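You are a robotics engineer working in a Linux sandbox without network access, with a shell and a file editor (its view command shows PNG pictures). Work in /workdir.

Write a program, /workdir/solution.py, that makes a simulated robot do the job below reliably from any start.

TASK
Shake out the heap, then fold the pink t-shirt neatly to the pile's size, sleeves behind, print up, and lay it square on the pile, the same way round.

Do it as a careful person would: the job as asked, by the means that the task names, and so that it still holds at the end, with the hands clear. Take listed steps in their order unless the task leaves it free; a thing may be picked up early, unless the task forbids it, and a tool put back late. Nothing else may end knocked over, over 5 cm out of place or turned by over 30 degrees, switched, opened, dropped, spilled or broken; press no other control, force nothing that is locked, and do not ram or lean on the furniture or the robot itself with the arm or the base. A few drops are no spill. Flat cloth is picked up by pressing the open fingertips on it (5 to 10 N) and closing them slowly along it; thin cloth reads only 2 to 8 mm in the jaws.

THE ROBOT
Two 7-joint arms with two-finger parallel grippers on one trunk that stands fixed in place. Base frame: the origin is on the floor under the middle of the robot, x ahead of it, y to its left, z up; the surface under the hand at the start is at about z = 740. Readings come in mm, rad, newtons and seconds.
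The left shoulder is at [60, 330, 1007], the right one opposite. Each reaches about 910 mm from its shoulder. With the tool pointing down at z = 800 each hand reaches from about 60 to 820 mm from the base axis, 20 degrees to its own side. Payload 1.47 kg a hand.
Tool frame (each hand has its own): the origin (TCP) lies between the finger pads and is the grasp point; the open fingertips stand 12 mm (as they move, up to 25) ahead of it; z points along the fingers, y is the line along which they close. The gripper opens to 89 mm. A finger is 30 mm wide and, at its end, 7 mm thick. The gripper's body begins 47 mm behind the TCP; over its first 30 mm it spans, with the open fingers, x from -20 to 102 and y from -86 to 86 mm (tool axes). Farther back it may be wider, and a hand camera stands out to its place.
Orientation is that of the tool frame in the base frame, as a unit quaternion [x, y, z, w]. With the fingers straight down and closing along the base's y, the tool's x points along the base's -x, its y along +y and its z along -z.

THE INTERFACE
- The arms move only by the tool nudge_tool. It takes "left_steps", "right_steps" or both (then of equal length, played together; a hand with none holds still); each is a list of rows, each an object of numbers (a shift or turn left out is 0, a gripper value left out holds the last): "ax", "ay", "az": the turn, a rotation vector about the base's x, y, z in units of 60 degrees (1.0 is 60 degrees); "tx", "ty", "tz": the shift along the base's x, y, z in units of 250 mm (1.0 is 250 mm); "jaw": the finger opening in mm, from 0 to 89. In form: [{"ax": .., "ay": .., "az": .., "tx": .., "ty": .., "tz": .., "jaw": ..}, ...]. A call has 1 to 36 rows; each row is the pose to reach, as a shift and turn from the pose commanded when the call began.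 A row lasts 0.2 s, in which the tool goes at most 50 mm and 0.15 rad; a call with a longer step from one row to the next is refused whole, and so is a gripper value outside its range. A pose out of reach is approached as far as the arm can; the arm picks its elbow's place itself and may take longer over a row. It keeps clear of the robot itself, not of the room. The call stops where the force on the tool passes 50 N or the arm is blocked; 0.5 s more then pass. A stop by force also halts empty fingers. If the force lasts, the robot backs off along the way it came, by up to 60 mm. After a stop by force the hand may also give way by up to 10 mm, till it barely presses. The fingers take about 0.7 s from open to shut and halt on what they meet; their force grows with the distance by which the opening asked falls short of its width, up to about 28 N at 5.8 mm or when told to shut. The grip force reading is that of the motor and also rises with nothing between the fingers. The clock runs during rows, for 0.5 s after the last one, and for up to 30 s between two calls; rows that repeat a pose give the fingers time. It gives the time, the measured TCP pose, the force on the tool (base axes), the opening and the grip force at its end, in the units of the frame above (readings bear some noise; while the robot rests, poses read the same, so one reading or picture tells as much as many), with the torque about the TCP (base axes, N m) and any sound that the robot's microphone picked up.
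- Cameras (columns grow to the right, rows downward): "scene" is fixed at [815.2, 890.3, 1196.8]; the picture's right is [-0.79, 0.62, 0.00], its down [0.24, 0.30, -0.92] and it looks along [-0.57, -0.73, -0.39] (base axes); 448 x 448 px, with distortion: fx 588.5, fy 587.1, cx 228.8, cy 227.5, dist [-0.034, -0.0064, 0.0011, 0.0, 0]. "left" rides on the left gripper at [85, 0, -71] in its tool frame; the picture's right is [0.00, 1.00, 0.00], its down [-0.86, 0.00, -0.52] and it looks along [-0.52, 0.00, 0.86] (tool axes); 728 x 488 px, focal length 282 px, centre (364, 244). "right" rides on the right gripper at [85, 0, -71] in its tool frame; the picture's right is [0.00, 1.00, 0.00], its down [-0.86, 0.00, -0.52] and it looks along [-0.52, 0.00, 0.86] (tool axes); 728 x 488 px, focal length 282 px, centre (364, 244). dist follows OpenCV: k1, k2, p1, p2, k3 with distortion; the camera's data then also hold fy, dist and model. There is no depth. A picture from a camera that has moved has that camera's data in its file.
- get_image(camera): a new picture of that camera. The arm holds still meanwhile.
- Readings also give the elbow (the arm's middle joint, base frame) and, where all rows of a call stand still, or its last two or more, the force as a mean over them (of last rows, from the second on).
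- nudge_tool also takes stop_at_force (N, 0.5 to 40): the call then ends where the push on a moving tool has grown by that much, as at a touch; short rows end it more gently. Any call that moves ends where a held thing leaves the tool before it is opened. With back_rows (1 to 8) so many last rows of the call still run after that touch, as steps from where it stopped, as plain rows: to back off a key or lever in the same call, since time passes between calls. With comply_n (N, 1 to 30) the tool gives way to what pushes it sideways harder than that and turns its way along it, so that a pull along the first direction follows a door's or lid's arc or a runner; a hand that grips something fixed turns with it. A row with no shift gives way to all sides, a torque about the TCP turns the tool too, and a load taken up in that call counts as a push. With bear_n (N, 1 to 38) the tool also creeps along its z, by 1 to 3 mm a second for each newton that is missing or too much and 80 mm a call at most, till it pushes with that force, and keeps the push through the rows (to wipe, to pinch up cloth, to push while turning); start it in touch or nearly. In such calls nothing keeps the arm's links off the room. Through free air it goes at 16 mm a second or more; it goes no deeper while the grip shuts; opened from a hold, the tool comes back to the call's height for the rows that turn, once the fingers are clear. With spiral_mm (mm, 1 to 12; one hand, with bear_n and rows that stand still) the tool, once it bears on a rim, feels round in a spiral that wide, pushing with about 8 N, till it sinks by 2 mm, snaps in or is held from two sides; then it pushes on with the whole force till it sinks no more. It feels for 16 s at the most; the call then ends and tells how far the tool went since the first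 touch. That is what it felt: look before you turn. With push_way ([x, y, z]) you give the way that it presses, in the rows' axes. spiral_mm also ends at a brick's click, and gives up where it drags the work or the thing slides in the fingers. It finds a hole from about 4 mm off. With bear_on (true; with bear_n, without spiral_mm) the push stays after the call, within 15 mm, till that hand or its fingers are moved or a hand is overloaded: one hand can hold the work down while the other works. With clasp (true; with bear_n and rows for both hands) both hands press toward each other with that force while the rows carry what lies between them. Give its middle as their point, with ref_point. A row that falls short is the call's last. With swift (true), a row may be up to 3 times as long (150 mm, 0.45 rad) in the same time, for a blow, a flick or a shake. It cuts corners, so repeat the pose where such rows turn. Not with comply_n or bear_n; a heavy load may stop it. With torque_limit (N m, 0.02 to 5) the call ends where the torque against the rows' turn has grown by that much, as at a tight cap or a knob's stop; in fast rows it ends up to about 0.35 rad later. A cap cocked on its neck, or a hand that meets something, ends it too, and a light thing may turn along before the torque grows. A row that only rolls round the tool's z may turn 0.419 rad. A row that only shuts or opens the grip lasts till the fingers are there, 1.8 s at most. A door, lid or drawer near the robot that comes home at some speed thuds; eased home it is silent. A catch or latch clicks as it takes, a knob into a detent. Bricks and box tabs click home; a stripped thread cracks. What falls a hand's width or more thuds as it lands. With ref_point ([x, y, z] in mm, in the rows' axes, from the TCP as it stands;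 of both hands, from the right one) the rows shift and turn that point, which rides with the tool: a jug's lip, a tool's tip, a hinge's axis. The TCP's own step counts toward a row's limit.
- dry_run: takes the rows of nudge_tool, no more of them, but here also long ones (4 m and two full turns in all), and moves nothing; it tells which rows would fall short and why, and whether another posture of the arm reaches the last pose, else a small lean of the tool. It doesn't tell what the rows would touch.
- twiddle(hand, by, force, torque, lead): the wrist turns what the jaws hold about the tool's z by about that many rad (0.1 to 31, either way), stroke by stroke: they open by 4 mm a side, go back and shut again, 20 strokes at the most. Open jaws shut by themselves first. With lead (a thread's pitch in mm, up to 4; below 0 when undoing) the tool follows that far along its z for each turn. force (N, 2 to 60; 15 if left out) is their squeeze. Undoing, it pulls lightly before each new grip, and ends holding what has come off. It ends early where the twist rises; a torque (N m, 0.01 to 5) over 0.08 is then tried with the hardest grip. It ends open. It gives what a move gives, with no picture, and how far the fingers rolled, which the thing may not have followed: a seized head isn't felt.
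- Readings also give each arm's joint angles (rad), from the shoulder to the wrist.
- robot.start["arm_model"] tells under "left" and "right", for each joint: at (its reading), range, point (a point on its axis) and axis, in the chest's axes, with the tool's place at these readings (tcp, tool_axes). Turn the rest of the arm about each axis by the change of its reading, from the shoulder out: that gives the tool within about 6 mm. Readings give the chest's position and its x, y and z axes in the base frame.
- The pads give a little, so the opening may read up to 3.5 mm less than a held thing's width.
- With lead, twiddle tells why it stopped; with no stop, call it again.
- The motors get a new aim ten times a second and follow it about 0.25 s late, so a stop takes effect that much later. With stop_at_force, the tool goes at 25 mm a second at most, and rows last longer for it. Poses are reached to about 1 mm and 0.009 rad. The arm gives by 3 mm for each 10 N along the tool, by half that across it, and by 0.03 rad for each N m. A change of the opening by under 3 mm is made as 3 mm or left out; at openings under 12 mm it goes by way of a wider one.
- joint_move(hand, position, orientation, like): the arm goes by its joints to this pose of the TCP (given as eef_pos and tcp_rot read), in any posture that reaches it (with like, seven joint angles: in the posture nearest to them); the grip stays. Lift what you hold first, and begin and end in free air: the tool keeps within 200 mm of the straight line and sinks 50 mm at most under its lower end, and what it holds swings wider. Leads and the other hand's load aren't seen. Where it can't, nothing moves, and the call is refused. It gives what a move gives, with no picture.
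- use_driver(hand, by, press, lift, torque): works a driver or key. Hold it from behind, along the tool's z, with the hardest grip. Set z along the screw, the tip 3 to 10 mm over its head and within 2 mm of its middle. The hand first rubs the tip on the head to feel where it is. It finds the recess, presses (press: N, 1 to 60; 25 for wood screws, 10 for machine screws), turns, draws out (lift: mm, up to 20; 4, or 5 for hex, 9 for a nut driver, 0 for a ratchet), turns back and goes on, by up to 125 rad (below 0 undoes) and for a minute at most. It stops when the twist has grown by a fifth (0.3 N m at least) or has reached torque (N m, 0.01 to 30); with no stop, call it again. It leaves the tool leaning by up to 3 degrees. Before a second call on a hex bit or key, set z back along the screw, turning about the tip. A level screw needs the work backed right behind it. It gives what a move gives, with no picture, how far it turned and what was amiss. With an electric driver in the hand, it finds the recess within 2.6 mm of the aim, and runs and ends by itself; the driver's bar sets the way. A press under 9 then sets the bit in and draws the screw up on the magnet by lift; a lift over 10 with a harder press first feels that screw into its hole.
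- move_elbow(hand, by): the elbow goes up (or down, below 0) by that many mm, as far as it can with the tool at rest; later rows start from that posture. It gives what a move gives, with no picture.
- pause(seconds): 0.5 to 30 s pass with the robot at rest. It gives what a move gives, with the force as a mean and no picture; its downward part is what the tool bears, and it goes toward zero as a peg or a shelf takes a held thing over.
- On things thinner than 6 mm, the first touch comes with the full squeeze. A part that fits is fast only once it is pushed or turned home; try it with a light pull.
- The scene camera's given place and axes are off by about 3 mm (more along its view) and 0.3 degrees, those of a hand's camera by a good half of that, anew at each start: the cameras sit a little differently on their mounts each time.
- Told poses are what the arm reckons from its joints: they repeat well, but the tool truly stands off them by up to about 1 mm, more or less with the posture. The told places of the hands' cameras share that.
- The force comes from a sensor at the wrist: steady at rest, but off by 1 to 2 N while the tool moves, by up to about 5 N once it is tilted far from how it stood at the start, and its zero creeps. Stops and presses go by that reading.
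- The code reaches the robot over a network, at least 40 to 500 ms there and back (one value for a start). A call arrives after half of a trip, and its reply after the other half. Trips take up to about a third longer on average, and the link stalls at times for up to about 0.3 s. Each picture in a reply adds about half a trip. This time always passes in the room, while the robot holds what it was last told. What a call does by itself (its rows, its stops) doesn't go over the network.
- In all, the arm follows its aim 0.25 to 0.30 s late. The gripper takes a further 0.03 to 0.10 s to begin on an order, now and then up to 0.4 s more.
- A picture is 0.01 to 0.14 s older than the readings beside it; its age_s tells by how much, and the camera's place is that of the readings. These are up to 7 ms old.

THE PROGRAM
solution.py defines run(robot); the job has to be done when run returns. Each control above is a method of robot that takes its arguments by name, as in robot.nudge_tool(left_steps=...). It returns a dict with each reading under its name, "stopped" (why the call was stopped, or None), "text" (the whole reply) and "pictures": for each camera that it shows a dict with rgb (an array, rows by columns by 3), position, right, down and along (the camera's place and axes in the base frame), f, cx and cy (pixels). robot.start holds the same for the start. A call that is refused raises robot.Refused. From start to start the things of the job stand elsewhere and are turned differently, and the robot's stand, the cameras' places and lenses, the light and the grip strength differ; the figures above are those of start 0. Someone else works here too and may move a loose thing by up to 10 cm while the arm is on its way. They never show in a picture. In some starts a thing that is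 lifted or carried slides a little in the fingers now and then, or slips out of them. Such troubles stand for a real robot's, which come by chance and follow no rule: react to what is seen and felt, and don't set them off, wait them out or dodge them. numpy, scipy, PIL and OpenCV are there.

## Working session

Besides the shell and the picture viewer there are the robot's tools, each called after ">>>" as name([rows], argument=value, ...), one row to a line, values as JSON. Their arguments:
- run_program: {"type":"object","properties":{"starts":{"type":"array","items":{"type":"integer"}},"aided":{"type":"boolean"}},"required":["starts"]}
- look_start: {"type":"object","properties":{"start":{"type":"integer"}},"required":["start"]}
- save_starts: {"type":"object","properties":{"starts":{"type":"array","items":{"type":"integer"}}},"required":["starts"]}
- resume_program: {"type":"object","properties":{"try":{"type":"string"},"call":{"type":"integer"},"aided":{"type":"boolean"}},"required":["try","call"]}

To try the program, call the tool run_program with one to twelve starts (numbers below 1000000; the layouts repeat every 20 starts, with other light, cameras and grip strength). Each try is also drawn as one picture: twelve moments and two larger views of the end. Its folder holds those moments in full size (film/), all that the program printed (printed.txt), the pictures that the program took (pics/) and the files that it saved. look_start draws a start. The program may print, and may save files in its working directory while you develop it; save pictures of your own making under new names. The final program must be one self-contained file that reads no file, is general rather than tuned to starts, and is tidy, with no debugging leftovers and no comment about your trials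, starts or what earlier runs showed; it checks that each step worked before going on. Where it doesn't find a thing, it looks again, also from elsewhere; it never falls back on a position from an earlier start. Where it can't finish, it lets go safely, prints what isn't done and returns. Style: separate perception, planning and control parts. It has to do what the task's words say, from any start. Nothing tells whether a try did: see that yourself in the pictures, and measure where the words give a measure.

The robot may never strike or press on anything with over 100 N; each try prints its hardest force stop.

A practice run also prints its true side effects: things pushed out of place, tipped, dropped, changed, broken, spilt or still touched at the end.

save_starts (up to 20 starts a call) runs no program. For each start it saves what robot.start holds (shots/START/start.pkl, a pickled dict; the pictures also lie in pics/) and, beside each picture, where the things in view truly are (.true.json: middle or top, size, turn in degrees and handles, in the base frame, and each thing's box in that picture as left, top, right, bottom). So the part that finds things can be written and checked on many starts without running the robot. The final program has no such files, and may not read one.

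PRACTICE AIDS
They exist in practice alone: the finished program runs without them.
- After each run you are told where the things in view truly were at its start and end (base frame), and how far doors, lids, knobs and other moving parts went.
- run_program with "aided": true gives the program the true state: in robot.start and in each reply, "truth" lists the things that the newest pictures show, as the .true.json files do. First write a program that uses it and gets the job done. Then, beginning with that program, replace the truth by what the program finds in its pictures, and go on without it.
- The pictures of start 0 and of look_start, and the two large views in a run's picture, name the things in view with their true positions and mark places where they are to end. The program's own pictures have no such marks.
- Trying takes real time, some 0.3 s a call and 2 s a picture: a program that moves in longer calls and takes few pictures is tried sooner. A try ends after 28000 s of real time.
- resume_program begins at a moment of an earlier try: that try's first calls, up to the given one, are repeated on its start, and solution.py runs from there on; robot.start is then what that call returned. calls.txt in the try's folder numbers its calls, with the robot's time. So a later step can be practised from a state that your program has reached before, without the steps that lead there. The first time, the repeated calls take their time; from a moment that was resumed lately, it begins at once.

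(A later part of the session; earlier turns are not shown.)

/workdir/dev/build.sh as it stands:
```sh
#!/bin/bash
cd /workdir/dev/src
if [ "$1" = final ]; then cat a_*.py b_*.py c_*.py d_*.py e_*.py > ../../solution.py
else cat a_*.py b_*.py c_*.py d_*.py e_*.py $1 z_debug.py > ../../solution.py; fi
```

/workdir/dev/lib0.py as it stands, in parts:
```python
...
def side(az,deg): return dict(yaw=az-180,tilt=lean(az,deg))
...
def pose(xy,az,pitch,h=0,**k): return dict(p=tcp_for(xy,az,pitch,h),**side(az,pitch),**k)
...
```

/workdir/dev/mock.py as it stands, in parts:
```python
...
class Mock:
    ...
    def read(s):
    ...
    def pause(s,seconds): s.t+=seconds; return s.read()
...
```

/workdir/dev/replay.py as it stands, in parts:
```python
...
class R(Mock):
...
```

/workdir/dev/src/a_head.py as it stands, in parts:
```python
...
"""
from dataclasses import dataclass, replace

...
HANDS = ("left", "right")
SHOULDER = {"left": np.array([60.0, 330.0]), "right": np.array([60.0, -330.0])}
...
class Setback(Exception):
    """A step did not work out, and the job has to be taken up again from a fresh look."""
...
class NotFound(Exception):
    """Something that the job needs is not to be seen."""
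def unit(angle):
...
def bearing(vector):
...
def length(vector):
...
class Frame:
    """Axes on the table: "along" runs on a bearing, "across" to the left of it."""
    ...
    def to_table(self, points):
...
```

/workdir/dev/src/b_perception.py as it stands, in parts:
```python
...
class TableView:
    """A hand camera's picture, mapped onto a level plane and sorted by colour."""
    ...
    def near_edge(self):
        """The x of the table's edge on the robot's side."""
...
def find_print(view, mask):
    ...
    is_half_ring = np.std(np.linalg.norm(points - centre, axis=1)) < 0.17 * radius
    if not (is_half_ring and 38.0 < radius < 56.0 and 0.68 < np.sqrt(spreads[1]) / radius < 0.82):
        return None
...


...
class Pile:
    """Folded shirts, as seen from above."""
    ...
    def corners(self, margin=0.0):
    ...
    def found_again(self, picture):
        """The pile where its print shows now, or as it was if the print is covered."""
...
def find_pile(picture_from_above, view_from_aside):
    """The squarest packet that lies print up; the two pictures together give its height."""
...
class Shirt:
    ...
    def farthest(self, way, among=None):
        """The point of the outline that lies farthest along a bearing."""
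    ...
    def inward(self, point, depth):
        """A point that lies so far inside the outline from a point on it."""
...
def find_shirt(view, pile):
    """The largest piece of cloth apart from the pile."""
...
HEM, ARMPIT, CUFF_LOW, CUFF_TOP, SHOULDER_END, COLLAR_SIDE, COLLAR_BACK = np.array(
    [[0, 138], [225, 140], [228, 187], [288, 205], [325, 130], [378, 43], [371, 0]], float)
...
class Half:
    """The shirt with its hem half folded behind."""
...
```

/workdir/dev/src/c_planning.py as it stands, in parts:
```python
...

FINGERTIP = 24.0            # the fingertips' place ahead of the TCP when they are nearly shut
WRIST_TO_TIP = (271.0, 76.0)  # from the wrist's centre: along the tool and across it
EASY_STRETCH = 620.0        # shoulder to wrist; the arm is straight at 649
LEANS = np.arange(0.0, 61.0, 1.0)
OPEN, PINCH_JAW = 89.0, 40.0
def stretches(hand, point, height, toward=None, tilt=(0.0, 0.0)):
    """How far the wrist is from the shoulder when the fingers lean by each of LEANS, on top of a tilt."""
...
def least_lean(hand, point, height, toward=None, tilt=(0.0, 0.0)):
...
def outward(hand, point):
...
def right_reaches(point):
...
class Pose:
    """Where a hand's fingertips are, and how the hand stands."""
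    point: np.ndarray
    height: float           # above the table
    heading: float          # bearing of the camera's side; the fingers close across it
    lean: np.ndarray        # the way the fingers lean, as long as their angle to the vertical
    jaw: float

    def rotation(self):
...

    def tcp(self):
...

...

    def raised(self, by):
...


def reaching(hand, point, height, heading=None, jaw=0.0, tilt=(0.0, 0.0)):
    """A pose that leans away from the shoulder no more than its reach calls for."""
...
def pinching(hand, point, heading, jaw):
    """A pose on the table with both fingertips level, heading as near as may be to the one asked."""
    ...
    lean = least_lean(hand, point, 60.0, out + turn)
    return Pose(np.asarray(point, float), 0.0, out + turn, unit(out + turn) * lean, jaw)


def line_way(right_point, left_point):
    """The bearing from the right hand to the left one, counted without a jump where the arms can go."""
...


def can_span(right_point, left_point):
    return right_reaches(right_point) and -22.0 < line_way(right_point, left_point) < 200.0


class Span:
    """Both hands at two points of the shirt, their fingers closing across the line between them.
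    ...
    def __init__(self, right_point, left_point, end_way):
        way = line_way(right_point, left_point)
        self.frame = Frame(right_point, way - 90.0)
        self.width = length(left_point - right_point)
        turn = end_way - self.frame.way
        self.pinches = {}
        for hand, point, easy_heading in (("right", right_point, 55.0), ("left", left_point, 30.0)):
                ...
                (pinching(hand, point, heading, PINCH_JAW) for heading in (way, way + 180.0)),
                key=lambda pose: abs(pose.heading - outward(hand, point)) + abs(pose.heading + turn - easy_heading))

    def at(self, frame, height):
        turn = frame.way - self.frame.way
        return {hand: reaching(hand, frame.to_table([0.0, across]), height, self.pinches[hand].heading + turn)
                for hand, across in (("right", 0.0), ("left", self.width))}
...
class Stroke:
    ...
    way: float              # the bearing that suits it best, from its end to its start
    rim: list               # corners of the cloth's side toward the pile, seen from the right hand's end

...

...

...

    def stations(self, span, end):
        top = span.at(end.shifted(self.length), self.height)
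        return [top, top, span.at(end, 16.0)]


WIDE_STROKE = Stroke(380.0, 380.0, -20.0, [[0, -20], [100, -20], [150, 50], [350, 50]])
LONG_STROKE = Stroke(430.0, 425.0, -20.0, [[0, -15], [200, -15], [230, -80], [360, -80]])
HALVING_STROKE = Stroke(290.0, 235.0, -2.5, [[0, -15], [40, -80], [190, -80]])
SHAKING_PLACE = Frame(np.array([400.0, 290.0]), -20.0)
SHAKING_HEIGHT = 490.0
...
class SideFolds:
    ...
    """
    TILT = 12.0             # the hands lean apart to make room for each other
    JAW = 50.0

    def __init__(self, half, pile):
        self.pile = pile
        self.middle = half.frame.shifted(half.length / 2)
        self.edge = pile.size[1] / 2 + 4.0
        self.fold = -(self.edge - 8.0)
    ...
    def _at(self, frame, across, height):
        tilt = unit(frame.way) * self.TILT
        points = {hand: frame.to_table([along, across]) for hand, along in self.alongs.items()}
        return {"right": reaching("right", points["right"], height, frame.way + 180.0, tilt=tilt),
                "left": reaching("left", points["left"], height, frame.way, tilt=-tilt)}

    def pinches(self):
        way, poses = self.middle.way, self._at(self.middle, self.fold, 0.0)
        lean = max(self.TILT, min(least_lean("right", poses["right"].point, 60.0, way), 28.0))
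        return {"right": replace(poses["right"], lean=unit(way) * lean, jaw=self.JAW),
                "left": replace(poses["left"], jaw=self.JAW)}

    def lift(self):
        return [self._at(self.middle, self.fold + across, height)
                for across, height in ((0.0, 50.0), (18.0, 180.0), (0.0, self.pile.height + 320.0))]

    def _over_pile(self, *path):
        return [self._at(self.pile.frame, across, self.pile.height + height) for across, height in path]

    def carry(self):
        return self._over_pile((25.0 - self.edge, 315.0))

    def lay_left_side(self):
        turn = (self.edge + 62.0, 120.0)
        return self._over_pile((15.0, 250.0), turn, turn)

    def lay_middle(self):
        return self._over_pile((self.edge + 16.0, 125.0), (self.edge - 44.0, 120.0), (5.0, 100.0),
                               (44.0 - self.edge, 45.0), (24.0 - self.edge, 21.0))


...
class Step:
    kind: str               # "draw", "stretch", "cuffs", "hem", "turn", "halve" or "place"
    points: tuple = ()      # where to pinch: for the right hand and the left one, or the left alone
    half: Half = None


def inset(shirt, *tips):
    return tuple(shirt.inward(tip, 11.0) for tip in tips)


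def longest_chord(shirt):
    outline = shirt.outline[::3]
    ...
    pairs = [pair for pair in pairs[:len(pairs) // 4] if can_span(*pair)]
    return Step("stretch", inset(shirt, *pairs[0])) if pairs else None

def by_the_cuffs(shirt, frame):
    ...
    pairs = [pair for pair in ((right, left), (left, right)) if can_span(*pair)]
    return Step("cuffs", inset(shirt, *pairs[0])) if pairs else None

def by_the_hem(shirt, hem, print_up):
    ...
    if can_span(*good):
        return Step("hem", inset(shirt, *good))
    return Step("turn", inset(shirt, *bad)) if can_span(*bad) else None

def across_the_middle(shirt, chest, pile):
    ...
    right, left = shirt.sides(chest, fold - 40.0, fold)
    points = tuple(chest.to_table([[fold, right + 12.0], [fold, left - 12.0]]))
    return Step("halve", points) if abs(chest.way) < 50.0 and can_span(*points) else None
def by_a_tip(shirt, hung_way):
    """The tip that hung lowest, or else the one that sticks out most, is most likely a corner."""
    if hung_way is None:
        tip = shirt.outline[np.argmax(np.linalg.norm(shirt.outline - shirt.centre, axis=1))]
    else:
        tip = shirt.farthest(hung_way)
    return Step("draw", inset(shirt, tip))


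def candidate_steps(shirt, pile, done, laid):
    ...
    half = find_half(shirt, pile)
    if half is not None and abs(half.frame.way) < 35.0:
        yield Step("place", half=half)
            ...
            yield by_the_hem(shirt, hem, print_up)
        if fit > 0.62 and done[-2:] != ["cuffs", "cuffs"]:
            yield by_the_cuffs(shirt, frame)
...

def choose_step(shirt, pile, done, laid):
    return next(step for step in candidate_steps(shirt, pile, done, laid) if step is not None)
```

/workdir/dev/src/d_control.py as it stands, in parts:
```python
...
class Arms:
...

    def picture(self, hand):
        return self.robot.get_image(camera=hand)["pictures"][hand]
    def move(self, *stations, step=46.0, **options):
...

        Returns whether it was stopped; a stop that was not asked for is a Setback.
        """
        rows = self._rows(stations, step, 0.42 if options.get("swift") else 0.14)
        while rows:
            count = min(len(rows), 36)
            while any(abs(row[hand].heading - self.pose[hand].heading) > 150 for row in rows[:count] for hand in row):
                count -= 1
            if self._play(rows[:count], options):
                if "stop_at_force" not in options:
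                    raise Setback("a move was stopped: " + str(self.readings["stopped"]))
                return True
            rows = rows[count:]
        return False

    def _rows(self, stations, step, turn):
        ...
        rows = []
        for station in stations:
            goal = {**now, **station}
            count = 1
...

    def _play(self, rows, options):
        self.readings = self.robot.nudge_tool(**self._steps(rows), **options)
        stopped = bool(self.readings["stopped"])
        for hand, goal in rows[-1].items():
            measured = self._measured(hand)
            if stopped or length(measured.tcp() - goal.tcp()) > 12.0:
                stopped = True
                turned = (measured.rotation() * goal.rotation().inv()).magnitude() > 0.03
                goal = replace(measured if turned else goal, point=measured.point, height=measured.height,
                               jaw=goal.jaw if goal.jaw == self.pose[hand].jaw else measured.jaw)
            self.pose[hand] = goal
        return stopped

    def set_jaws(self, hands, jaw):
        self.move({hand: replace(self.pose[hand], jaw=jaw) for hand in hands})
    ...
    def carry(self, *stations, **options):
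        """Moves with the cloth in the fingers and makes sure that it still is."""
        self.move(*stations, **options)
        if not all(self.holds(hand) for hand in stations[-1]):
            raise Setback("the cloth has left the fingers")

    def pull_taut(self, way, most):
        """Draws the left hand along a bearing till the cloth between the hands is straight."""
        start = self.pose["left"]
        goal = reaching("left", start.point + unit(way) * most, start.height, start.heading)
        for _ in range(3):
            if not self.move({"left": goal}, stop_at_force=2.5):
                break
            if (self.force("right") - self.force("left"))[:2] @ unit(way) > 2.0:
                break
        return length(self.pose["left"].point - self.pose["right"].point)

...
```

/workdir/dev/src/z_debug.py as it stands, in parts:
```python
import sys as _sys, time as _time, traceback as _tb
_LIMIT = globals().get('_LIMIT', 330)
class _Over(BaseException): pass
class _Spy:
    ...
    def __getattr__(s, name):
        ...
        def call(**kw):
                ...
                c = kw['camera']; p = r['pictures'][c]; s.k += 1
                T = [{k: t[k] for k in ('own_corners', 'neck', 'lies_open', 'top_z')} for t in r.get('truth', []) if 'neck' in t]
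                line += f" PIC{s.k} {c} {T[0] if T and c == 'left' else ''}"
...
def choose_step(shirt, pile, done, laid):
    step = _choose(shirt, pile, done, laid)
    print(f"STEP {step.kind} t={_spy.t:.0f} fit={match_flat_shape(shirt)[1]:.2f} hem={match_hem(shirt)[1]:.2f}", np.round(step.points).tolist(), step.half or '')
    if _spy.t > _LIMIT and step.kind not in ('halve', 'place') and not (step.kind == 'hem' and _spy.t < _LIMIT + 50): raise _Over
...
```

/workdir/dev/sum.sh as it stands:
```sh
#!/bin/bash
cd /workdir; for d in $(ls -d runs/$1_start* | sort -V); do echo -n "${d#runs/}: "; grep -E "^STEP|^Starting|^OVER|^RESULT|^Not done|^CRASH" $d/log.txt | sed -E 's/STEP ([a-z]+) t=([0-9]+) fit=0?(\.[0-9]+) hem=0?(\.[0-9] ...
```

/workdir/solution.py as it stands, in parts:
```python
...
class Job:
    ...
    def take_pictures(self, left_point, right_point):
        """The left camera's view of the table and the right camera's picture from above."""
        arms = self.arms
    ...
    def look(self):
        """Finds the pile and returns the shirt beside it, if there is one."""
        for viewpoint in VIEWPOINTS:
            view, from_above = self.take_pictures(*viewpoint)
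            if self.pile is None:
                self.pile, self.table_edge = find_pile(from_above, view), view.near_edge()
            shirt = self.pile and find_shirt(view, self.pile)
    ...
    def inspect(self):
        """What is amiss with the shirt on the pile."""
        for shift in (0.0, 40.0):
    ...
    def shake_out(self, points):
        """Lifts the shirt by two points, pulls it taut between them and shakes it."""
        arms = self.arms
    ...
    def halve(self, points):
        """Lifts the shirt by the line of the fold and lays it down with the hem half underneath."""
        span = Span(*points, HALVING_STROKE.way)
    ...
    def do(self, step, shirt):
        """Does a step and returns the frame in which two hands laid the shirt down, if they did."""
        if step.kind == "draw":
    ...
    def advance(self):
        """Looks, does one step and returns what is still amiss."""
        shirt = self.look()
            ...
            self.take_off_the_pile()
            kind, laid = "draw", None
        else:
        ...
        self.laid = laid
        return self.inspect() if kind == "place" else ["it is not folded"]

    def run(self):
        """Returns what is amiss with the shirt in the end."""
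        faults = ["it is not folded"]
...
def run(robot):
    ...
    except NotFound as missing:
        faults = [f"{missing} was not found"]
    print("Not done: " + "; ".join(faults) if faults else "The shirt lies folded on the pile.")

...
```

```bash
cd /workdir/dev; mkdir -p old/v019; cp src/*.py old/v019/; python3 - <<'E'
def sub(p, pairs):
    s=open(p).read()
    for a,b in pairs:
        assert s.count(a)==1,(p,a,s.count(a))
        s=s.replace(a,b)
    open(p,'w').write(s)

sub('src/b_perception.py',[("38.0 < radius < 56.0","34.0 < radius < 56.0")])
sub('src/c_planning.py',[
("FINGERTIP = 24.0            # the fingertips' place ahead of the TCP when they are nearly shut\n",
 "FINGERTIP = 24.0            # the fingertips' place ahead of the TCP when they are nearly shut\nFINGER_WIDTH = 30.0\n"),
('''    return Pose(np.asarray(point, float), 0.0, out + turn, unit(out + turn) * lean, jaw)
''','''    to_lower_corner = FINGER_WIDTH / 2 * np.cos(np.radians(lean)) * min(lean / 35.0, 1.0)
    return Pose(point + unit(out + turn) * to_lower_corner, 0.0, out + turn, unit(out + turn) * lean, jaw)
'''),
('''    return right_reaches(right_point) and -22.0 < line_way(right_point, left_point) < 200.0
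''','''    """Whether both hands get there without one arm having to pass over the other."""
    most_turn = 110.0 if length(left_point - right_point) < 330.0 else 78.0
    return right_reaches(right_point) and abs(line_way(right_point, left_point) - 90.0) < most_turn
'''),
('''        self.frame = Frame(right_point, way - 90.0)
        self.width = length(left_point - right_point)
        turn = end_way - self.frame.way
''','''        turn = end_way + 90.0 - way
'''),
('''abs(pose.heading + turn - easy_heading))
''','''abs(pose.heading + turn - easy_heading))
        right, left = self.pinches["right"].point, self.pinches["left"].point
        self.frame = Frame(right, line_way(right, left) - 90.0)
        self.width = length(left - right)
'''),
('''    height: float
    way: float              # the bearing that suits it best, from its end to its start
''','''    height: float
    end_height: float
    way: float              # the bearing that suits it best, from its end to its start
'''),
("return [top, top, span.at(end, 16.0)]","return [top, top, span.at(end, self.end_height)]"),
("Stroke(380.0, 380.0, -20.0,","Stroke(380.0, 380.0, 22.0, -20.0,"),
("Stroke(430.0, 425.0, -20.0,","Stroke(430.0, 425.0, 20.0, -20.0,"),
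("Stroke(290.0, 235.0, -2.5, [[0, -15], [40, -80], [190, -80]])","Stroke(290.0, 235.0, 16.0, -2.5, [[0, -15], [40, -60], [190, -60]])"),
("                 span.at(end, 16.0)]","                 span.at(end, 20.0)]"),
('''    TILT = 12.0             # the hands lean apart to make room for each other
    JAW = 50.0
''','''    TILT = 12.0             # the hands lean apart to make room for each other
    SIDE_TILTS = {"right": 35.0, "left": -25.0}  # and sideways, where the left arm passes over the right hand
    JAW = 50.0
'''),
("self.edge = pile.size[1] / 2 + 4.0","self.edge = pile.size[1] / 2 + 9.0"),
('''        tilt = unit(frame.way) * self.TILT
        points = {hand: frame.to_table([along, across]) for hand, along in self.alongs.items()}
        return {"right": reaching("right", points["right"], height, frame.way + 180.0, tilt=tilt),
                "left": reaching("left", points["left"], height, frame.way, tilt=-tilt)}

    def pinches(self):
        way, poses = self.middle.way, self._at(self.middle, self.fold, 0.0)
        lean = max(self.TILT, min(least_lean("right", poses["right"].point, 60.0, way), 28.0))
        return {"right": replace(poses["right"], lean=unit(way) * lean, jaw=self.JAW),
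                "left": replace(poses["left"], jaw=self.JAW)}
''','''        points = {hand: frame.to_table([along, across]) for hand, along in self.alongs.items()}
        in_line = np.clip(1.2 - (frame.way - outward("left", points["right"])) / 50.0, 0.0, 1.0)
        aloft = np.clip((height - 50.0) / 130.0, 0.0, 1.0)
        axes = Frame(np.zeros(2), frame.way)
        return {hand: reaching(hand, points[hand], height, frame.way + turn,
                               tilt=axes.to_table([tilt, self.SIDE_TILTS[hand] * in_line * aloft]))
                for hand, turn, tilt in (("right", 180.0, self.TILT), ("left", 0.0, -self.TILT))}

    def pinches(self):
        """Both hands on the line of the fold, or None if the right one cannot get there."""
        poses = self._at(self.middle, self.fold, 0.0)
        point = poses["right"].point
        for way in self.middle.way + np.arange(0.0, 31.0, 3.0):
            lean = np.clip(least_lean("right", point, 60.0, way), self.TILT, 28.0)
            if np.interp(lean, LEANS, stretches("right", point, 20.0, way)) < EASY_STRETCH + 15.0:
                return {"right": Pose(point, 0.0, way + 180.0, unit(way) * lean, self.JAW),
                        "left": replace(poses["left"], jaw=self.JAW)}
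        return None
'''),
("(18.0, 180.0), (0.0, self.pile.height + 320.0))]","(18.0, 180.0), (-15.0, self.pile.height + 320.0))]"),
("turn = (self.edge + 62.0, 120.0)\n        return self._over_pile((15.0, 250.0), turn, turn)","turn = (self.edge + 66.0, 120.0)\n        return self._over_pile((24.0, 250.0), turn, turn)"),
("return self._over_pile((25.0 - self.edge, 315.0))","return self._over_pile((38.0 - self.edge, 315.0))"),
('''(44.0 - self.edge, 45.0), (24.0 - self.edge, 21.0))
''','''(42.0 - self.edge, 45.0), (21.0 - self.edge, 22.0))

    def release(self):
        """The fingers open to the right alone, so that they push no ridge into the top."""
        opened, = self._over_pile((8.0 - self.edge, 24.0))
        return {hand: replace(pose, jaw=30.0) for hand, pose in opened.items()}
'''),
('''def inset(shirt, *tips):
    return tuple(shirt.inward(tip, 11.0) for tip in tips)


''',''),
('''    points: tuple = ()      # where to pinch: for the right hand and the left one, or the left alone
    half: Half = None
''','''    tips: tuple = ()        # points of the outline to take it by: the right hand's and the left's, or the left's alone
    half: Half = None

    def points(self, shirt, misses):
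        """Where to pinch: the more often the fingers have missed, the deeper inside the outline."""
        return [shirt.inward(tip, 11.0 + 7.0 * misses) for tip in self.tips]
'''),
('Step("stretch", inset(shirt, *pairs[0]))','Step("stretch", pairs[0])'),
('Step("cuffs", inset(shirt, *pairs[0]))','Step("cuffs", pairs[0])'),
('Step("hem", inset(shirt, *good))','Step("hem", good)'),
('Step("turn", inset(shirt, *bad))','Step("turn", bad)'),
('[[fold, right + 12.0], [fold, left - 12.0]]','[[fold, right], [fold, left]]'),
('''    if hung_way is None:
        tip = shirt.outline[np.argmax(np.linalg.norm(shirt.outline - shirt.centre, axis=1))]
    else:
        tip = shirt.farthest(hung_way)
    return Step("draw", inset(shirt, tip))
''','''    if hung_way is None:
        tip = shirt.outline[np.argmax(np.linalg.norm(shirt.outline - shirt.centre, axis=1))]
    else:
        tip = shirt.farthest(hung_way)
    return Step("draw", (tip,))
'''),
("    if half is not None and abs(half.frame.way) < 35.0:","    if half is not None and abs(half.frame.way) < 35.0 and SideFolds(half, pile).pinches():"),
("if fit > 0.62 and","if fit > 0.57 and"),
('''def choose_step(shirt, pile, done, laid):
    return next(step for step in candidate_steps(shirt, pile, done, laid) if step is not None)
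''','''def choose_step(shirt, pile, done, laid, failed):
    """failed lists the kinds of the steps that were tried in vain on the shirt as it lies."""
    steps = (step for step in candidate_steps(shirt, pile, done, laid)
             if step is not None and failed.count(step.kind) < 2)
    return next(steps, None) or by_a_tip(shirt, 100.0 * len(failed))
'''),
])
E
cat > /tmp/t4.py <<'E'
exec(''.join(open('/workdir/dev/src/'+f).read() for f in ('a_head.py','b_perception.py','c_planning.py')))
pile = Pile(Frame(np.array((500,80.)), 0), np.array([187., 168]), 38., None, None)
for hy in (400,420,440,460,480,500,520,540):
    p=SideFolds(Half(Frame(np.array([305., hy]), -1.0), 200.), pile).pinches()
    print(hy, p and (p['right'], [round(float(np.interp(length(p['right'].lean),LEANS,stretches('right',p['right'].point,h,bearing(p['right'].lean))))) for h in (0,20,87)]))
E
python3 /tmp/t4.py
```

```text
400 (Pose(point=array([321.51380397, 314.6988026 ]), height=0.0, heading=np.float64(179.0), lean=array([11.99817234, -0.20942888]), jaw=50.0), [602, 602, 607])
420 (Pose(point=array([321.51380397, 334.6988026 ]), height=0.0, heading=np.float64(179.0), lean=array([14.99771543, -0.2617861 ]), jaw=50.0), [617, 617, 622])
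440 (Pose(point=array([321.51380397, 354.6988026 ]), height=0.0, heading=np.float64(179.0), lean=array([27.99573546, -0.48866738]), jaw=50.0), [625, 624, 626])
460 (Pose(point=array([321.51380397, 374.6988026 ]), height=0.0, heading=np.float64(185.0), lean=array([27.89345155,  2.4403608 ]), jaw=50.0), [632, 631, 633])
480 (Pose(point=array([321.51380397, 394.6988026 ]), height=0.0, heading=np.float64(194.0), lean=array([27.16828034,  6.77381308]), jaw=50.0), [634, 633, 635])
500 (Pose(point=array([321.51380397, 414.6988026 ]), height=0.0, heading=np.float64(206.0), lean=array([25.1662333 , 12.27439211]), jaw=50.0), [634, 632, 633])
520 None
540 None
```

```bash
cd /workdir/dev; cat > /tmp/sub.py <<'E'
def sub(p, pairs):
    s=open(p).read()
    for a,b in pairs:
        assert s.count(a)==1,(p,a,s.count(a))
        s=s.replace(a,b)
    open(p,'w').write(s)
E
cp /tmp/sub.py sub.py; python3 - <<'E'
from sub import sub
sub('src/c_planning.py',[
('''        return [shirt.inward(tip, 11.0 + 7.0 * misses) for tip in self.tips]
''','''        depth = 11.0 + 7.0 * misses
        if self.kind == "halve":
            right, left = self.tips
            inward = unit(bearing(left - right)) * depth
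            return [right + inward, left - inward]
        return [shirt.inward(tip, depth) for tip in self.tips]
'''),
("[40, -60], [190, -60]","[40, -68], [190, -68]"),
])
sub('src/d_control.py',[
('''        Returns whether it was stopped; a stop that was not asked for is a Setback.
        """
        rows = self._rows(stations, step, 0.42 if options.get("swift") else 0.14)
        while rows:
            count = min(len(rows), 36)
            while any(abs(row[hand].heading - self.pose[hand].heading) > 150 for row in rows[:count] for hand in row):
                count -= 1
            if self._play(rows[:count], options):
                if "stop_at_force" not in options:
                    raise Setback("a move was stopped: " + str(self.readings["stopped"]))
                return True
            rows = rows[count:]
        return False
''','''        A row that is just out of reach is left out. Returns whether a touch that was asked for
        ended the move; any other stop is a Setback.
        """
        turn = 0.42 if options.get("swift") else 0.14
        rows, shortfalls = self._rows(stations, step, turn), 0
        while rows:
            count = min(len(rows), 36)
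            while any(abs(row[hand].heading - self.pose[hand].heading) > 150 for row in rows[:count] for hand in row):
                count -= 1
            if self._play(rows[:count], options):
                rows = rows[count:]
                continue
            if self.readings["stopped"] and "stop_at_force" in options:
                return True
            shortfalls += 1
            if self.readings["stopped"] or shortfalls > 3:
                raise Setback("a move was cut short: " + (self.readings["stopped"] or "out of reach"))
            gaps = [sum(length(row[hand].tcp() - self.pose[hand].tcp()) for hand in row) for row in rows[:count]]
            rows = self._rows(rows[int(np.argmin(gaps)) + 2:] or rows[-1:], step * 1.01, turn * 1.01)
        return False

    def attempt(self, *stations):
        """Moves as far as the arms get."""
        with suppress(Setback):
            self.move(*stations)
'''),
('''    def _play(self, rows, options):
''','''    def _play(self, rows, options):
        """Plays rows in one call and returns whether the hands got to the last of them."""
'''),
('''        return stopped

    def set_jaws''','''        return not stopped

    def right_the_elbows(self):
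        """Brings an elbow that has wandered to one side back up, with its hand at rest."""
        for hand, pose in self.pose.items():
            angles = list(self.readings[hand + "_joint angles"])
            if abs(angles[2]) > 0.7:
                angles[0], angles[2], angles[4] = angles[0] + angles[2], 0.0, 0.0
                with suppress(self.robot.Refused):
                    self.readings = self.robot.joint_move(hand=hand, position=pose.tcp().tolist(),
                                                          orientation=pose.rotation().as_quat().tolist(), like=angles)

    def set_jaws'''),
('''        """Draws the left hand along a bearing till the cloth between the hands is straight."""
        start = self.pose["left"]
        goal = reaching("left", start.point + unit(way) * most, start.height, start.heading)
        for _ in range(3):
            if not self.move({"left": goal}, stop_at_force=2.5):
                break
            if (self.force("right") - self.force("left"))[:2] @ unit(way) > 2.0:
                break
        return''','''        """Draws the left hand along a bearing till the cloth is straight, and returns its width."""
        def tension():
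            return (self.force("right") - self.force("left"))[:2] @ unit(way) / 2

        start, slack = self.pose["left"], tension()
        goal = reaching("left", start.point + unit(way) * most, start.height, start.heading)
        for _ in range(4):
            touched = self.move({"left": goal}, stop_at_force=1.6)
            self.check_grip(HANDS)
            if not touched or tension() - slack > 0.7:
                break
        return'''),
('''        self.move(*stations, **options)
        if not all(self.holds(hand) for hand in stations[-1]):
            raise Setback("the cloth has left the fingers")
''','''        self.move(*stations, **options)
        self.check_grip(stations[-1])
'''),
('''    def picture(self, hand):''','''    def check_grip(self, hands):
        if not all(self.holds(hand) for hand in hands):
            raise Setback("the cloth has left the fingers")

    def picture(self, hand):'''),
])
sub('src/a_head.py',[("from dataclasses import","from contextlib import suppress\nfrom dataclasses import")])
E
cat > src/e_job.py <<'E'
# ======================================================================================
# The job
# ======================================================================================

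MOST_STEPS = 45
MOST_PLACINGS = 3
# Where the left camera looks over the table and the right one down on the pile; the later pairs are second tries.
VIEWPOINTS = (([506.0, 480.0], [420.0, 50.0]), ([506.0, 380.0], [350.0, -20.0]), ([470.0, 680.0], [520.0, 120.0]))
LOOKING_LEAN = np.array([15.0, 0.0])


class Job:
    def __init__(self, robot):
        self.arms = Arms(robot)
        self.pile = None
        self.table_edge = None
        self.done = []          # the kinds of the steps so far
        self.laid = None        # the frame in which the last of them laid the shirt down
        self.failed = []        # the kinds of the steps that were tried in vain since then

    def take_pictures(self, left_point, right_point):
        """The left camera's view of the table and the right camera's picture from above."""
        arms = self.arms
        clear = {hand: reaching(hand, pose.point, max(pose.height + 20.0, 130.0), pose.heading, pose.jaw, pose.lean)
                 for hand, pose in arms.pose.items() if pose.height < 250.0}
        arms.move(clear, {"left": Pose(np.array(left_point), 477.0, 0.0, LOOKING_LEAN, OPEN),
                          "right": Pose(np.array(right_point), 350.0, 0.0, LOOKING_LEAN, OPEN)})
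        arms.right_the_elbows()
        return TableView(arms.picture("left")), arms.picture("right")

    def look(self):
        """Finds the pile and returns the shirt beside it, if there is one."""
        for viewpoint in VIEWPOINTS:
            view, from_above = self.take_pictures(*viewpoint)
            if self.pile is None:
                self.pile, self.table_edge = find_pile(from_above, view), view.near_edge()
            shirt = self.pile and find_shirt(view, self.pile)
            if shirt is not None:
                self.pile = self.pile.found_again(from_above)
                return find_shirt(view, self.pile)
        if self.pile is None:
            raise NotFound("the pile")
        return None

    def inspect(self):
        """What is amiss with the shirt on the pile."""
        for shift in (0.0, 40.0):
            view, from_above = self.take_pictures([506.0, 400.0 + shift], self.pile.frame.origin - [57.0 - shift, 0.0])
            stack = find_pile(from_above, view)
            if stack is not None:
                break
        return faults_of(stack, self.pile)

    def shake_and_draw_out(self):
        """Shakes what the left hand holds and draws it out over the table."""
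        arms = self.arms
        end = np.array([self.table_edge + 110.0, max(330.0, self.pile.corners()[:, 1].max() + 120.0)])
        held = arms.pose["left"]
        arms.carry({"left": reaching("left", held.point, max(held.height, 240.0), held.heading)},
                   {"left": reaching("left", [450.0, 500.0], 540.0, 75.0)})
        arms.shake(["left"], 130.0)
        arms.carry({"left": reaching("left", end + unit(75.0) * 450.0, 480.0, 75.0)},
                   {"left": reaching("left", end, 18.0, 75.0)})

    def take_off_the_pile(self):
        pile = self.pile
        self.arms.move({"right": ASIDE["right"]})
        pinch = pinching("left", pile.frame.to_table(pile.size / 2 - 35.0), pile.frame.way, PINCH_JAW)
        self.arms.pinch({"left": pinch.raised(pile.height)}, 50.0)
        self.shake_and_draw_out()

    def shake_out(self, points):
        """Lifts the shirt by two points, pulls it taut between them and shakes it."""
        arms = self.arms
        span = Span(*points, SHAKING_PLACE.way)
        arms.pinch(span.pinches, 18.0)
        arms.carry(*span.lift_to(SHAKING_PLACE, SHAKING_HEIGHT))
        span.width = arms.pull_taut(SHAKING_PLACE.way + 90.0, max(490.0 - span.width, 10.0)) - 7.0
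        arms.carry(span.at(SHAKING_PLACE, SHAKING_HEIGHT))
        arms.shake(HANDS, 100.0)
        return span

    def spread(self, points):
        span = self.shake_out(points)
        stroke = WIDE_STROKE if span.width > 2 * HEM[1] + 110.0 else LONG_STROKE
        end = stroke.end(span.width, self.table_edge, self.pile)
        self.arms.carry(*stroke.stations(span, end), step=40.0)
        return end

    def turn(self, points):
        span = self.shake_out(points)
        end, stations = plan_turn(span, self.table_edge, self.pile)
        self.arms.carry(*stations)
        return end

    def halve(self, points):
        """Lifts the shirt by the line of the fold and lays it down with the hem half underneath."""
        span = Span(*points, HALVING_STROKE.way)
        end = HALVING_STROKE.end(span.width, self.table_edge - 10.0, self.pile)
        self.arms.pinch(span.pinches, 15.0)
        self.arms.carry(span.at(span.frame, 40.0), span.at(span.frame, 250.0), step=35.0)
        self.arms.carry(*HALVING_STROKE.stations(span, end), step=35.0)
        return end

    def place(self, half):
        arms, folds = self.arms, SideFolds(half, self.pile)
        arms.pinch(folds.pinches(), 22.0)
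        arms.carry(*folds.lift(), *folds.carry(), step=35.0)
        arms.carry(*folds.carry() * 3, *folds.lay_left_side(), step=25.0)
        arms.carry(*folds.lay_middle(), step=25.0)
        arms.move(folds.release())

    def do(self, step, shirt):
        """Does a step and returns the frame in which two hands laid the shirt down, if they did."""
        points = step.points(shirt, self.failed.count(step.kind))
        if step.kind == "draw":
            self.arms.pinch({"left": pinching("left", points[0], bearing(points[0] - shirt.centre), PINCH_JAW)}, 25.0)
            return self.shake_and_draw_out()
        if step.kind == "place":
            return self.place(step.half)
        return {"turn": self.turn, "halve": self.halve}.get(step.kind, self.spread)(points)

    def let_go(self, hands=HANDS):
        self.arms.attempt({hand: replace(self.arms.pose[hand], jaw=PINCH_JAW)
                           for hand in hands if self.arms.pose[hand].jaw < 20.0})

    def withdraw(self, hand):
        """Takes a hand out of the other arm's way, off to its own side."""
        arms = self.arms
        self.let_go([hand])
        pose = arms.pose[hand]
        arms.attempt({hand: reaching(hand, pose.point, max(pose.height + 10.0, 110.0), pose.heading, pose.jaw)})
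        pose = arms.pose[hand]
        arms.attempt({hand: replace(pose, point=pose.point + np.sign(SHOULDER[hand]) * [0.0, 100.0])}, {hand: ASIDE[hand]})

    def recover(self):
        """Lays whatever hangs from the hands on the free part of the table and parts the arms."""
        arms = self.arms
        lifted = [hand for hand in HANDS if arms.holds(hand) and arms.pose[hand].height > 35.0]
        if not lifted:
            self.let_go()
        for hand in reversed(HANDS):
            if hand not in lifted[:1]:
                self.withdraw(hand)
        with suppress(Setback):
            if "left" in lifted:
                self.shake_and_draw_out()
                self.note("draw")
            elif lifted:
                held = arms.pose["right"]
                arms.carry(*({"right": reaching("right", point, height, held.heading)} for point, height in (
                    (held.point, max(held.height, 450.0)), ([520.0, 330.0], 400.0), ([420.0, 380.0], 40.0))))
                self.note("drop")
        self.let_go()

    def note(self, kind, laid=None):
        self.done.append(kind)
        self.laid, self.failed = laid, []

    def advance(self):
        """Looks, does one step and returns what is still amiss."""
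        shirt = self.look()
        if shirt is None:
            if "place" not in self.done[-1:] + self.failed:
                raise NotFound("the shirt")
            self.take_off_the_pile()
            kind, laid = "draw", None
        else:
            step = choose_step(shirt, self.pile, self.done, self.laid, self.failed)
            self.failed.append(step.kind)
            kind, laid = step.kind, self.do(step, shirt)
        self.let_go()
        self.note(kind, laid)
        return self.inspect() if kind == "place" else ["it is not folded"]

    def run(self):
        """Returns what is amiss with the shirt in the end."""
        faults = ["it is not folded"]
        for _ in range(MOST_STEPS):
            try:
                faults = self.advance()
            except Missed:
                self.let_go()
                continue
            except Setback as setback:
                print("Starting afresh:", setback)
                self.recover()
                continue
            if not faults or self.done.count("place") >= MOST_PLACINGS:
                break
        return faults


def run(robot):
    job = Job(robot)
    try:
        faults = job.run()
    except NotFound as missing:
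        faults = [f"{missing} was not found"]
    print("Not done: " + "; ".join(faults) if faults else "The shirt lies folded on the pile.")
E
python3 - <<'E'
from sub import sub
sub('src/e_job.py',[
("            if self.pile is None:\n                self.pile, self.table_edge","            if self.pile is None:\n                self.pile, self.table_edge"),
("        points = step.points(shirt, self.failed.count(step.kind))\n","        points = step.points(shirt, self.failed.count(step.kind))\n        self.failed.append(step.kind)\n"),
("            self.failed.append(step.kind)\n            kind, laid","            kind, laid"),
])
sub('src/c_planning.py',[
('''def line_way(right_point''','''ASIDE = {"left": reaching("left", [400.0, 650.0], 400.0, jaw=OPEN),
         "right": reaching("right", [360.0, -200.0], 330.0, jaw=OPEN)}


def line_way(right_point''')])
sub('src/z_debug.py',[
("def choose_step(shirt, pile, done, laid):\n    step = _choose(shirt, pile, done, laid)","def choose_step(shirt, pile, done, laid, failed):\n    step = _choose(shirt, pile, done, laid, failed)"),
("np.round(step.points).tolist()","np.round(step.points(shirt, 0)).tolist()"),
("for k in ('own_corners', 'neck', 'lies_open', 'top_z')","for k in ('own_corners', 'neck', 'lies_open', 'top_z', 'corners', 'centre') if k in t"),
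("_LIMIT', 330","_LIMIT', 400"),
])
E
./build.sh; cat mock.py | head -70
```

```text
"""Kinematic stand-in for the robot: checks row limits and rough reach; replays pictures."""
import sys,pickle,json,runpy,os,numpy as np
from scipy.spatial.transform import Rotation as Rot
sys.path.insert(0,'/workdir/dev'); from kin import Kin
SH={'left':np.array([60,330,1007.]),'right':np.array([60,-330,1007.])}
def reach(h,p,R):
    z=R.apply([0,0,1]); d=p-247*z-SH[h]; a=d@z; r=np.linalg.norm(d-a*z)
    return np.hypot(a,r-76)
class Mock:
    class Refused(Exception): pass
    def __init__(s,n=0):
        s.start=pickle.load(open(f'/workdir/shots/{n}/start.pkl','rb'))
        s.start['truth']=json.load(open(f'/workdir/shots/{n}/pics/000_right.true.json'))['things']
        s.p={h:np.array(s.start[h+'_eef_pos']) for h in SH}; s.R={h:Rot.from_quat(s.start[h+'_tcp_rot']) for h in SH}; s.j={h:89 for h in SH}; s.t=0
        s.k={h:Kin(s.start['arm_model'][h]) for h in SH}; s.q={h:s.k[h].q0.copy() for h in SH}
    def read(s):
        r=dict(stopped=None,text='',time=s.t,truth=s.start['truth'])
        for h in SH: r.update({h+'_eef_pos':list(s.p[h].round(1)),h+'_tcp_rot':list(s.R[h].as_quat()),h+'_wrist_force':[0,0,0],h+'_opening':max(s.j[h],4),h+'_grip_force':0,h+'_joint angles':s.q[h].round(3).tolist(),h+'_elbow':[0,0,0]})
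        return r
    def nudge_tool(s,left_steps=None,right_steps=None,swift=False,**k):
        for h,rows in (('left',left_steps),('right',right_steps)):
            if not rows: continue
            assert len(rows)<=36
            p0,R0=s.p[h],s.R[h]; worst=0
            for r in rows:
                p=p0+250*np.array([r.get(k,0) for k in ('tx','ty','tz')]); R=Rot.from_rotvec(np.radians(60)*np.array([r.get(k,0) for k in ('ax','ay','az')]))*R0
                m=3 if swift else 1
                assert np.linalg.norm(p-s.p[h])<=50*m and (R*s.R[h].inv()).magnitude()<=0.15*m,(np.linalg.norm(p-s.p[h]),(R*s.R[h].inv()).magnitude())
                s.p[h],s.R[h]=p,R; s.j[h]=r.get('jaw',s.j[h])
                s.q[h],e,a=s.k[h].ik(s.q[h],p,R.as_matrix())
                if e+300*a>max(3,worst): worst=e+300*a; wp=p
            if worst: print('REACH',h,wp.round(),round(worst))
            if os.environ.get('V'): print(h,p.round(),s.q[h].round(2))
        s.t+=0.2*len(left_steps or right_steps)+0.7
        return s.read()
    def pause(s,seconds): s.t+=seconds; return s.read()
    def get_image(s,camera): return dict(pictures={camera:s.start['pictures'][camera]},truth=s.start['truth'],text='')
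if __name__=='__main__':
    os.makedirs('/tmp/mock',exist_ok=True); os.chdir('/tmp/mock')
    m=Mock(int(sys.argv[1]) if len(sys.argv)>1 else 0); runpy.run_path('/workdir/solution.py')['run'](m); print('ok',m.t)
```

```bash
cd /workdir/dev; python3 - <<'E'
from sub import sub
sub('src/d_control.py',[
('''        stopped = bool(self.readings["stopped"])
        for hand, goal in rows[-1].items():
            measured = self._measured(hand)
            if stopped or length(measured.tcp() - goal.tcp()) > 12.0:
                stopped = True
                turned = (measured.rotation() * goal.rotation().inv()).magnitude() > 0.03
                goal = replace(measured if turned else goal, point=measured.point, height=measured.height,
                               jaw=goal.jaw if goal.jaw == self.pose[hand].jaw else measured.jaw)
            self.pose[hand] = goal
        return not stopped
''','''        arrived = not self.readings["stopped"] and all(
            length(self._measured(hand).tcp() - goal.tcp()) < 12.0 for hand, goal in rows[-1].items())
        for hand, goal in rows[-1].items():
            if not arrived or "out of reach" in self.readings["text"]:
                measured = self._measured(hand)
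                turned = (measured.rotation() * goal.rotation().inv()).magnitude() > 0.03
                goal = replace(measured if turned else goal, point=measured.point, height=measured.height,
                               jaw=goal.jaw if arrived or goal.jaw == self.pose[hand].jaw else measured.jaw)
            self.pose[hand] = goal
        return arrived
'''),
("        for station in stations:\n            goal","        for station in filter(None, stations):\n            goal"),
])
sub('src/e_job.py',[
('''        pile = self.pile
        self.arms.move({"right": ASIDE["right"]})
        pinch = pinching("left", pile.frame.to_table(pile.size / 2 - 35.0), pile.frame.way, PINCH_JAW)
''','''        pile, misses = self.pile, self.failed.count("draw")
        if "place" not in self.done[-1:] + self.failed or misses > 3:
            raise NotFound("a hold on the shirt")
        self.failed.append("draw")
        self.arms.move({"right": ASIDE["right"]})
        point = pile.frame.to_table(pile.size / 2 - 35.0 - 18.0 * misses)
        pinch = pinching("left", point, pile.frame.way, PINCH_JAW)
'''),
('''            if "place" not in self.done[-1:] + self.failed:
                raise NotFound("the shirt")
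''',''),
])
s=open('mock.py').read().replace("    def pause(","    def joint_move(s,hand,position,orientation,like): s.q[hand]=s.k[hand].ik(np.array(like),s.p[hand],s.R[hand].as_matrix())[0]; print('joint_move',hand,np.round(like,1),s.q[hand].round(1)); return s.read()\n    def pause(")
open('mock.py','w').write(s)
E
./build.sh; cd ..; python3 dev/replay.py 7 $(ls runs/019_start7/pics/*left.png | tail -n +2) 2>&1 | tail -20; for s in 19 9 2 4; do grep -B6 -m1 "STEP place" runs/019_start$s/log.txt | cut -c1-60 | tr '\n' ';'; echo; done; sed -n 55,66p runs/019_start19/calls.txt | cut -c1-100
```

```text
STEP draw t=7 fit=0.26 hem=0.60 [[393.0, 380.0]] 
STEP stretch t=27 fit=0.48 hem=0.66 [[395.0, 339.0], [441.0, 707.0]] 
joint_move left [-0.5 -0.2  0.   1.4  0.   1.6 -0.5] [-0.5 -0.1  0.1  1.5  0.1  1.6 -0.4]
STEP cuffs t=52 fit=0.67 hem=0.72 [[310.0, 309.0], [665.0, 507.0]] 
STEP turn t=76 fit=0.66 hem=0.93 [[519.0, 289.0], [630.0, 505.0]] 
STEP hem t=101 fit=0.50 hem=0.88 [[590.0, 246.0], [329.0, 310.0]] 
STEP halve t=127 fit=0.90 hem=0.89 [[462.0, 271.0], [569.0, 519.0]] 
STEP place t=145 fit=0.55 hem=0.64 [] Half(frame=Frame(origin=array([296.9838749 , 435.09955282]), way=-0.8312574703060729), length=np.float64(197.79475694661963))
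joint_move right [ 0.3 -0.9  0.   1.7  0.   1.5  0.3] [ 0.2 -0.1  0.7  1.8 -0.1  1.3  0.9]
PILE [440.0, 39.4] 2.6 [184.0, 166.0] 40.7
RESULT [] h 19 turn -0.1 print [-1.0, -2.0] lo [-90.0, -80.0] hi [82.0, 76.0]
The shirt lies folded on the pile.
#58 t=156.0 r=45 halve/carry | L8 [594,575,1014] F[0.0,0.2,0;#59 t=161.3 r=77 halve/carry | L19 [331,597,780] F[0.1,0.3,0;#60 t=163.6 r=24 let_go/set_jaws | L1 [330,597,780] F[-0.1,0;#61 t=168.3 r=13 look | L16 [499,481,1240] F[-0.1,0.2,0.1] j;#62 t=168.3 r=2 look PIC11 left {'own_corners': [[478.0, 614;#63 t=168.3 r=1 look PIC12 right ;STEP place t=168 fit=0.54 hem=0.67 [] Half(frame=Frame(origi;
#58 t=178.0 r=30 halve/carry | L8 [570,543,1014] F[-0.2,0.8,;#59 t=182.2 r=39 halve/carry | L17 [328,585,779] F[-0.2,0.8,;#60 t=183.6 r=12 let_go/set_jaws | L1 [328,585,779] F[-0.3,1;#61 t=188.2 r=13 look | L16 [499,480,1240] F[-0.4,1.0,0.5] j;#62 t=188.2 r=2 look PIC11 left {'own_corners': [[493.0, 585;#63 t=188.2 r=1 look PIC12 right ;STEP place t=188 fit=0.53 hem=0.67 [] Half(frame=Frame(origi;
#58 t=172.0 r=24 halve/carry | L8 [567,510,1013] F[-0.2,0.2,;#59 t=176.2 r=35 halve/carry | L17 [330,563,780] F[-0.3,0.1,;#60 t=177.8 r=14 let_go/set_jaws | L1 [330,563,779] F[-0.2,-;#61 t=182.5 r=12 look | L16 [499,480,1239] F[-0.2,0.2,0.1] j;#62 t=182.5 r=2 look PIC11 left {'own_corners': [[494.0, 568;#63 t=182.5 r=1 look PIC12 right ;STEP place t=182 fit=0.55 hem=0.65 [] Half(frame=Frame(origi;
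#59 t=166.9 r=26 halve/carry | L8 [559,534,1014] F[0.0,0.0,-;#60 t=171.8 r=47 halve/carry | L17 [330,564,780] F[-0.1,-0.3;#61 t=173.7 r=14 let_go/set_jaws | L1 [329,564,779] F[-0.2,-;#62 t=177.6 r=10 look | L16 [500,479,1239] F[0.4,0.0,0.6] j8;#63 t=177.6 r=1 look PIC11 left {'own_corners': [[461.0, 572;#64 t=177.6 r=1 look PIC12 right ;STEP place t=178 fit=0.54 hem=0.66 [] Half(frame=Frame(origi;
55 148.2 s nudge_tool
56 149.8 s nudge_tool
57 152.9 s nudge_tool
58 156.0 s nudge_tool
59 161.3 s nudge_tool
60 163.6 s nudge_tool
61 168.3 s nudge_tool
62 168.5 s get_image
63 168.8 s get_image
64 174.8 s nudge_tool
65 176.6 s nudge_tool
66 178.5 s nudge_tool
```

```bash
cd /workdir/dev; python3 - <<'E'
from sub import sub
sub('src/d_control.py',[
('''            angles = list(self.readings[hand + "_joint angles"])
            if abs(angles[2]) > 0.7:
                angles[0], angles[2], angles[4] = angles[0] + angles[2], 0.0, 0.0
                with''','''            angles = list(self.readings[hand + "_joint angles"])
            if abs(angles[2]) > 0.7:
                swing = -np.sign(SHOULDER[hand][1]) * np.radians(outward(hand, pose.point))
                angles[:5] = float(swing), 0.0, 0.0, angles[3], 0.0
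                with''')])
E
./build.sh
```

```text
(no output)
```

>>> resume_program(try="019_start19", call=61, aided=true)

```text
start 19: the program ran to its end; ended at 215 s after 19 calls; force stops 0; side effects: none; picture: runs/021_start19/film.png
truly, at the start (base frame, mm): pink t-shirt middle [514.0, 380.0, 765.0], its own corners (two of the hem, then the upper outer ends) [[545.0, 383.0, 741.0], [597.0, 444.0, 741.0], [594.0, 395.0, 745.0], [457.0, 359.0, 748.0]], the middle of its top edge [617.0, 347.0, 742.0], 24% lying open; folded pink t-shirt middle [517.0, 80.0, 770.0], turned -126.0 degrees; folded pink t-shirt middle [518.0, 84.0, 750.0], turned -129.0 degrees
truly, at the end (base frame, mm): pink t-shirt middle [503.0, 90.0, 794.0], its own corners (two of the hem, then the upper outer ends) [[577.0, 60.0, 782.0], [520.0, -1.0, 784.0], [524.0, 99.0, 788.0], [513.0, 72.0, 782.0]], the middle of its top edge [573.0, 19.0, 784.0], 31% lying open; folded pink t-shirt middle [517.0, 80.0, 770.0], turned -126.0 degrees; folded pink t-shirt middle [518.0, 84.0, 750.0], turned -129.0 degrees
```

```bash
cd /workdir; sed -E 's/ r=[0-9]+//' runs/021_start19/log.txt | cut -c1-330; python3 dev/res.py 1 450 runs/021_start19
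```

```text
#1 t=170.1 look | L1 [500,479,1240] F[0.1,0.1,0.2] j88.9 q[-0.0,-0.1,-0.3,1.5,0.0,1.6,-0.3] | R1 [414,50,1113] F[0.9,0.0,0.1] j88.9 q[0.9,0.0,0.0,1.7,-0.2,1.3,0.9]
#2 t=170.1 look PIC1 left {'own_corners': [[478.0, 614.0, 742.0], [456.0, 348.0, 742.0], [386.0, 317.0, 742.0], [425.0, 651.0, 744.0]], 'neck': [490.0, 457.0, 745.0], 'lies_open': 0.5, 'top_z': 770.0, 'corners': [[325.0, 612.0, 751.0], [314.0, 319.0, 751.0], [437.0, 291.0, 750.0], [478.0, 614.0, 742.0]], 'centre': [395.0, 465.0,
#3 t=170.1 look PIC2 right 
STEP place t=170 fit=0.54 hem=0.66 [] Half(frame=Frame(origin=array([307.8669737 , 463.20391636]), way=0.06440512182316538), length=np.float64(196.07309686887825))
#4 t=175.8 place/pinch | L20 [477,397,928] F[-0.2,0.0,0.4] j57.6 q[0.0,-0.0,-0.2,2.2,-0.0,1.1,-0.1] | R20 [335,310,902] F[0.9,0.5,0.4] j57.6 q[1.1,0.8,0.3,1.2,-0.7,1.1,-1.0]
#5 t=178.1 place/pinch | L7 [470,377,788] F[0.2,0.0,0.4] j49.5 q[0.0,0.3,-0.1,2.3,0.0,0.8,-0.1] | R7 [316,376,790] F[0.9,-0.3,-0.2] j49.5 q[1.2,1.2,0.3,0.8,-0.8,1.1,-1.6]
#6 t=180.1 place/pinch | R1 [315,376,771] F[1.0,-0.2,1.6] j49.9 q[1.2,1.2,0.3,0.8,-0.8,1.1,-1.6]
#7 t=182.0 place/pinch | L1 [472,377,769] F[-0.1,0.0,2.0] j49.5 q[0.0,0.3,-0.1,2.3,0.0,0.8,-0.1]
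#8 t=189.1 place/pinch | L4 [472,378,771] F[-0.8,1.1,6.5] j6.8 q[0.0,0.3,-0.1,2.3,0.0,0.8,-0.1] | R4 [315,377,772] F[0.8,0.0,2.7] j5.9 q[1.2,1.2,0.3,0.8,-0.8,1.1,-1.6]
#9 t=195.4 place/carry | L24 [536,10,1114] F[-0.3,0.4,0.0] j5.9 q[0.3,0.5,0.2,1.0,0.3,1.7,-0.1] | R24 [406,79,1111] F[1.3,-0.8,0.0] j4.8 q[0.3,-0.3,0.5,2.1,-0.1,0.6,-1.5]
#10 t=200.3 place/carry | L17 [666,178,920] F[-0.3,0.0,-0.1] j5.9 q[0.1,0.8,0.1,1.0,0.2,1.5,-0.5] | R17 [538,252,917] F[0.7,-0.9,-0.2] j4.8 q[0.6,0.8,0.5,1.3,-0.8,0.7,-1.1]
#11 t=204.2 place/carry | L15 [524,-15,822] F[-0.2,0.9,0.6] j5.9 q[0.6,0.7,0.0,1.5,0.0,1.2,-0.0] | R15 [403,75,822] F[1.4,0.1,1.5] j4.8 q[0.4,0.4,0.6,2.0,-0.6,0.8,-1.1]
#12 t=205.7 place | L1 [516,-25,824] F[0.0,0.1,0.5] j29.9 q[0.6,0.7,0.0,1.5,0.0,1.2,-0.0] | R1 [396,64,824] F[0.8,0.2,-0.1] j29.7 q[0.4,0.4,0.6,2.1,-0.6,0.8,-1.1]
#13 t=210.7 _insp/inspect | L21 [500,401,1240] F[0.0,0.3,0.3] j88.4 q[0.2,-0.2,-0.3,1.5,-0.0,1.5,-0.1] | R21 [453,82,1112] F[0.6,0.1,-0.1] j88.9 q[0.5,0.2,0.4,1.4,-0.3,1.4,1.0]
#14 t=210.7 _insp/inspect PIC3 left {'own_corners': [[577.0, 60.0, 782.0], [520.0, -1.0, 784.0], [524.0, 99.0, 788.0], [513.0, 72.0, 782.0]], 'neck': [573.0, 19.0, 784.0], 'lies_open': 0.31, 'top_z': 826.0, 'corners': [[389.0, 75.0, 787.0], [522.0, -35.0, 807.0], [629.0, 107.0, 795.0], [500.0, 210.0, 794.0]], 'centre': [503.0, 9
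#15 t=210.7 _insp/inspect PIC4 right 
PILE [516.6, 82.0] -37.2 [191.0, 170.0] 36.8
RESULT [] h 31 turn -1.0 print [4.0, 0.0] lo [-102.0, -93.0] hi [91.0, 98.0]
#16 t=212.6 _insp | R2 [453,142,1114] F[0.9,-0.5,0.6] j88.9 q[0.6,0.4,0.5,1.2,-0.4,1.5,1.1]
#17 t=212.6 _insp PIC5 right 
#18 t=214.2 _insp | R3 [452,22,1113] F[0.6,0.1,0.2] j88.9 q[0.4,0.0,0.4,1.7,-0.2,1.3,0.9]
#19 t=214.2 _insp PIC6 right 
The shirt lies folded on the pile.
runs/021_start19 RESULT [] h 31 turn -1.0 print [4.0, 0.0] lo [-102.0, -93.0] hi [91.0, 98.0]
```

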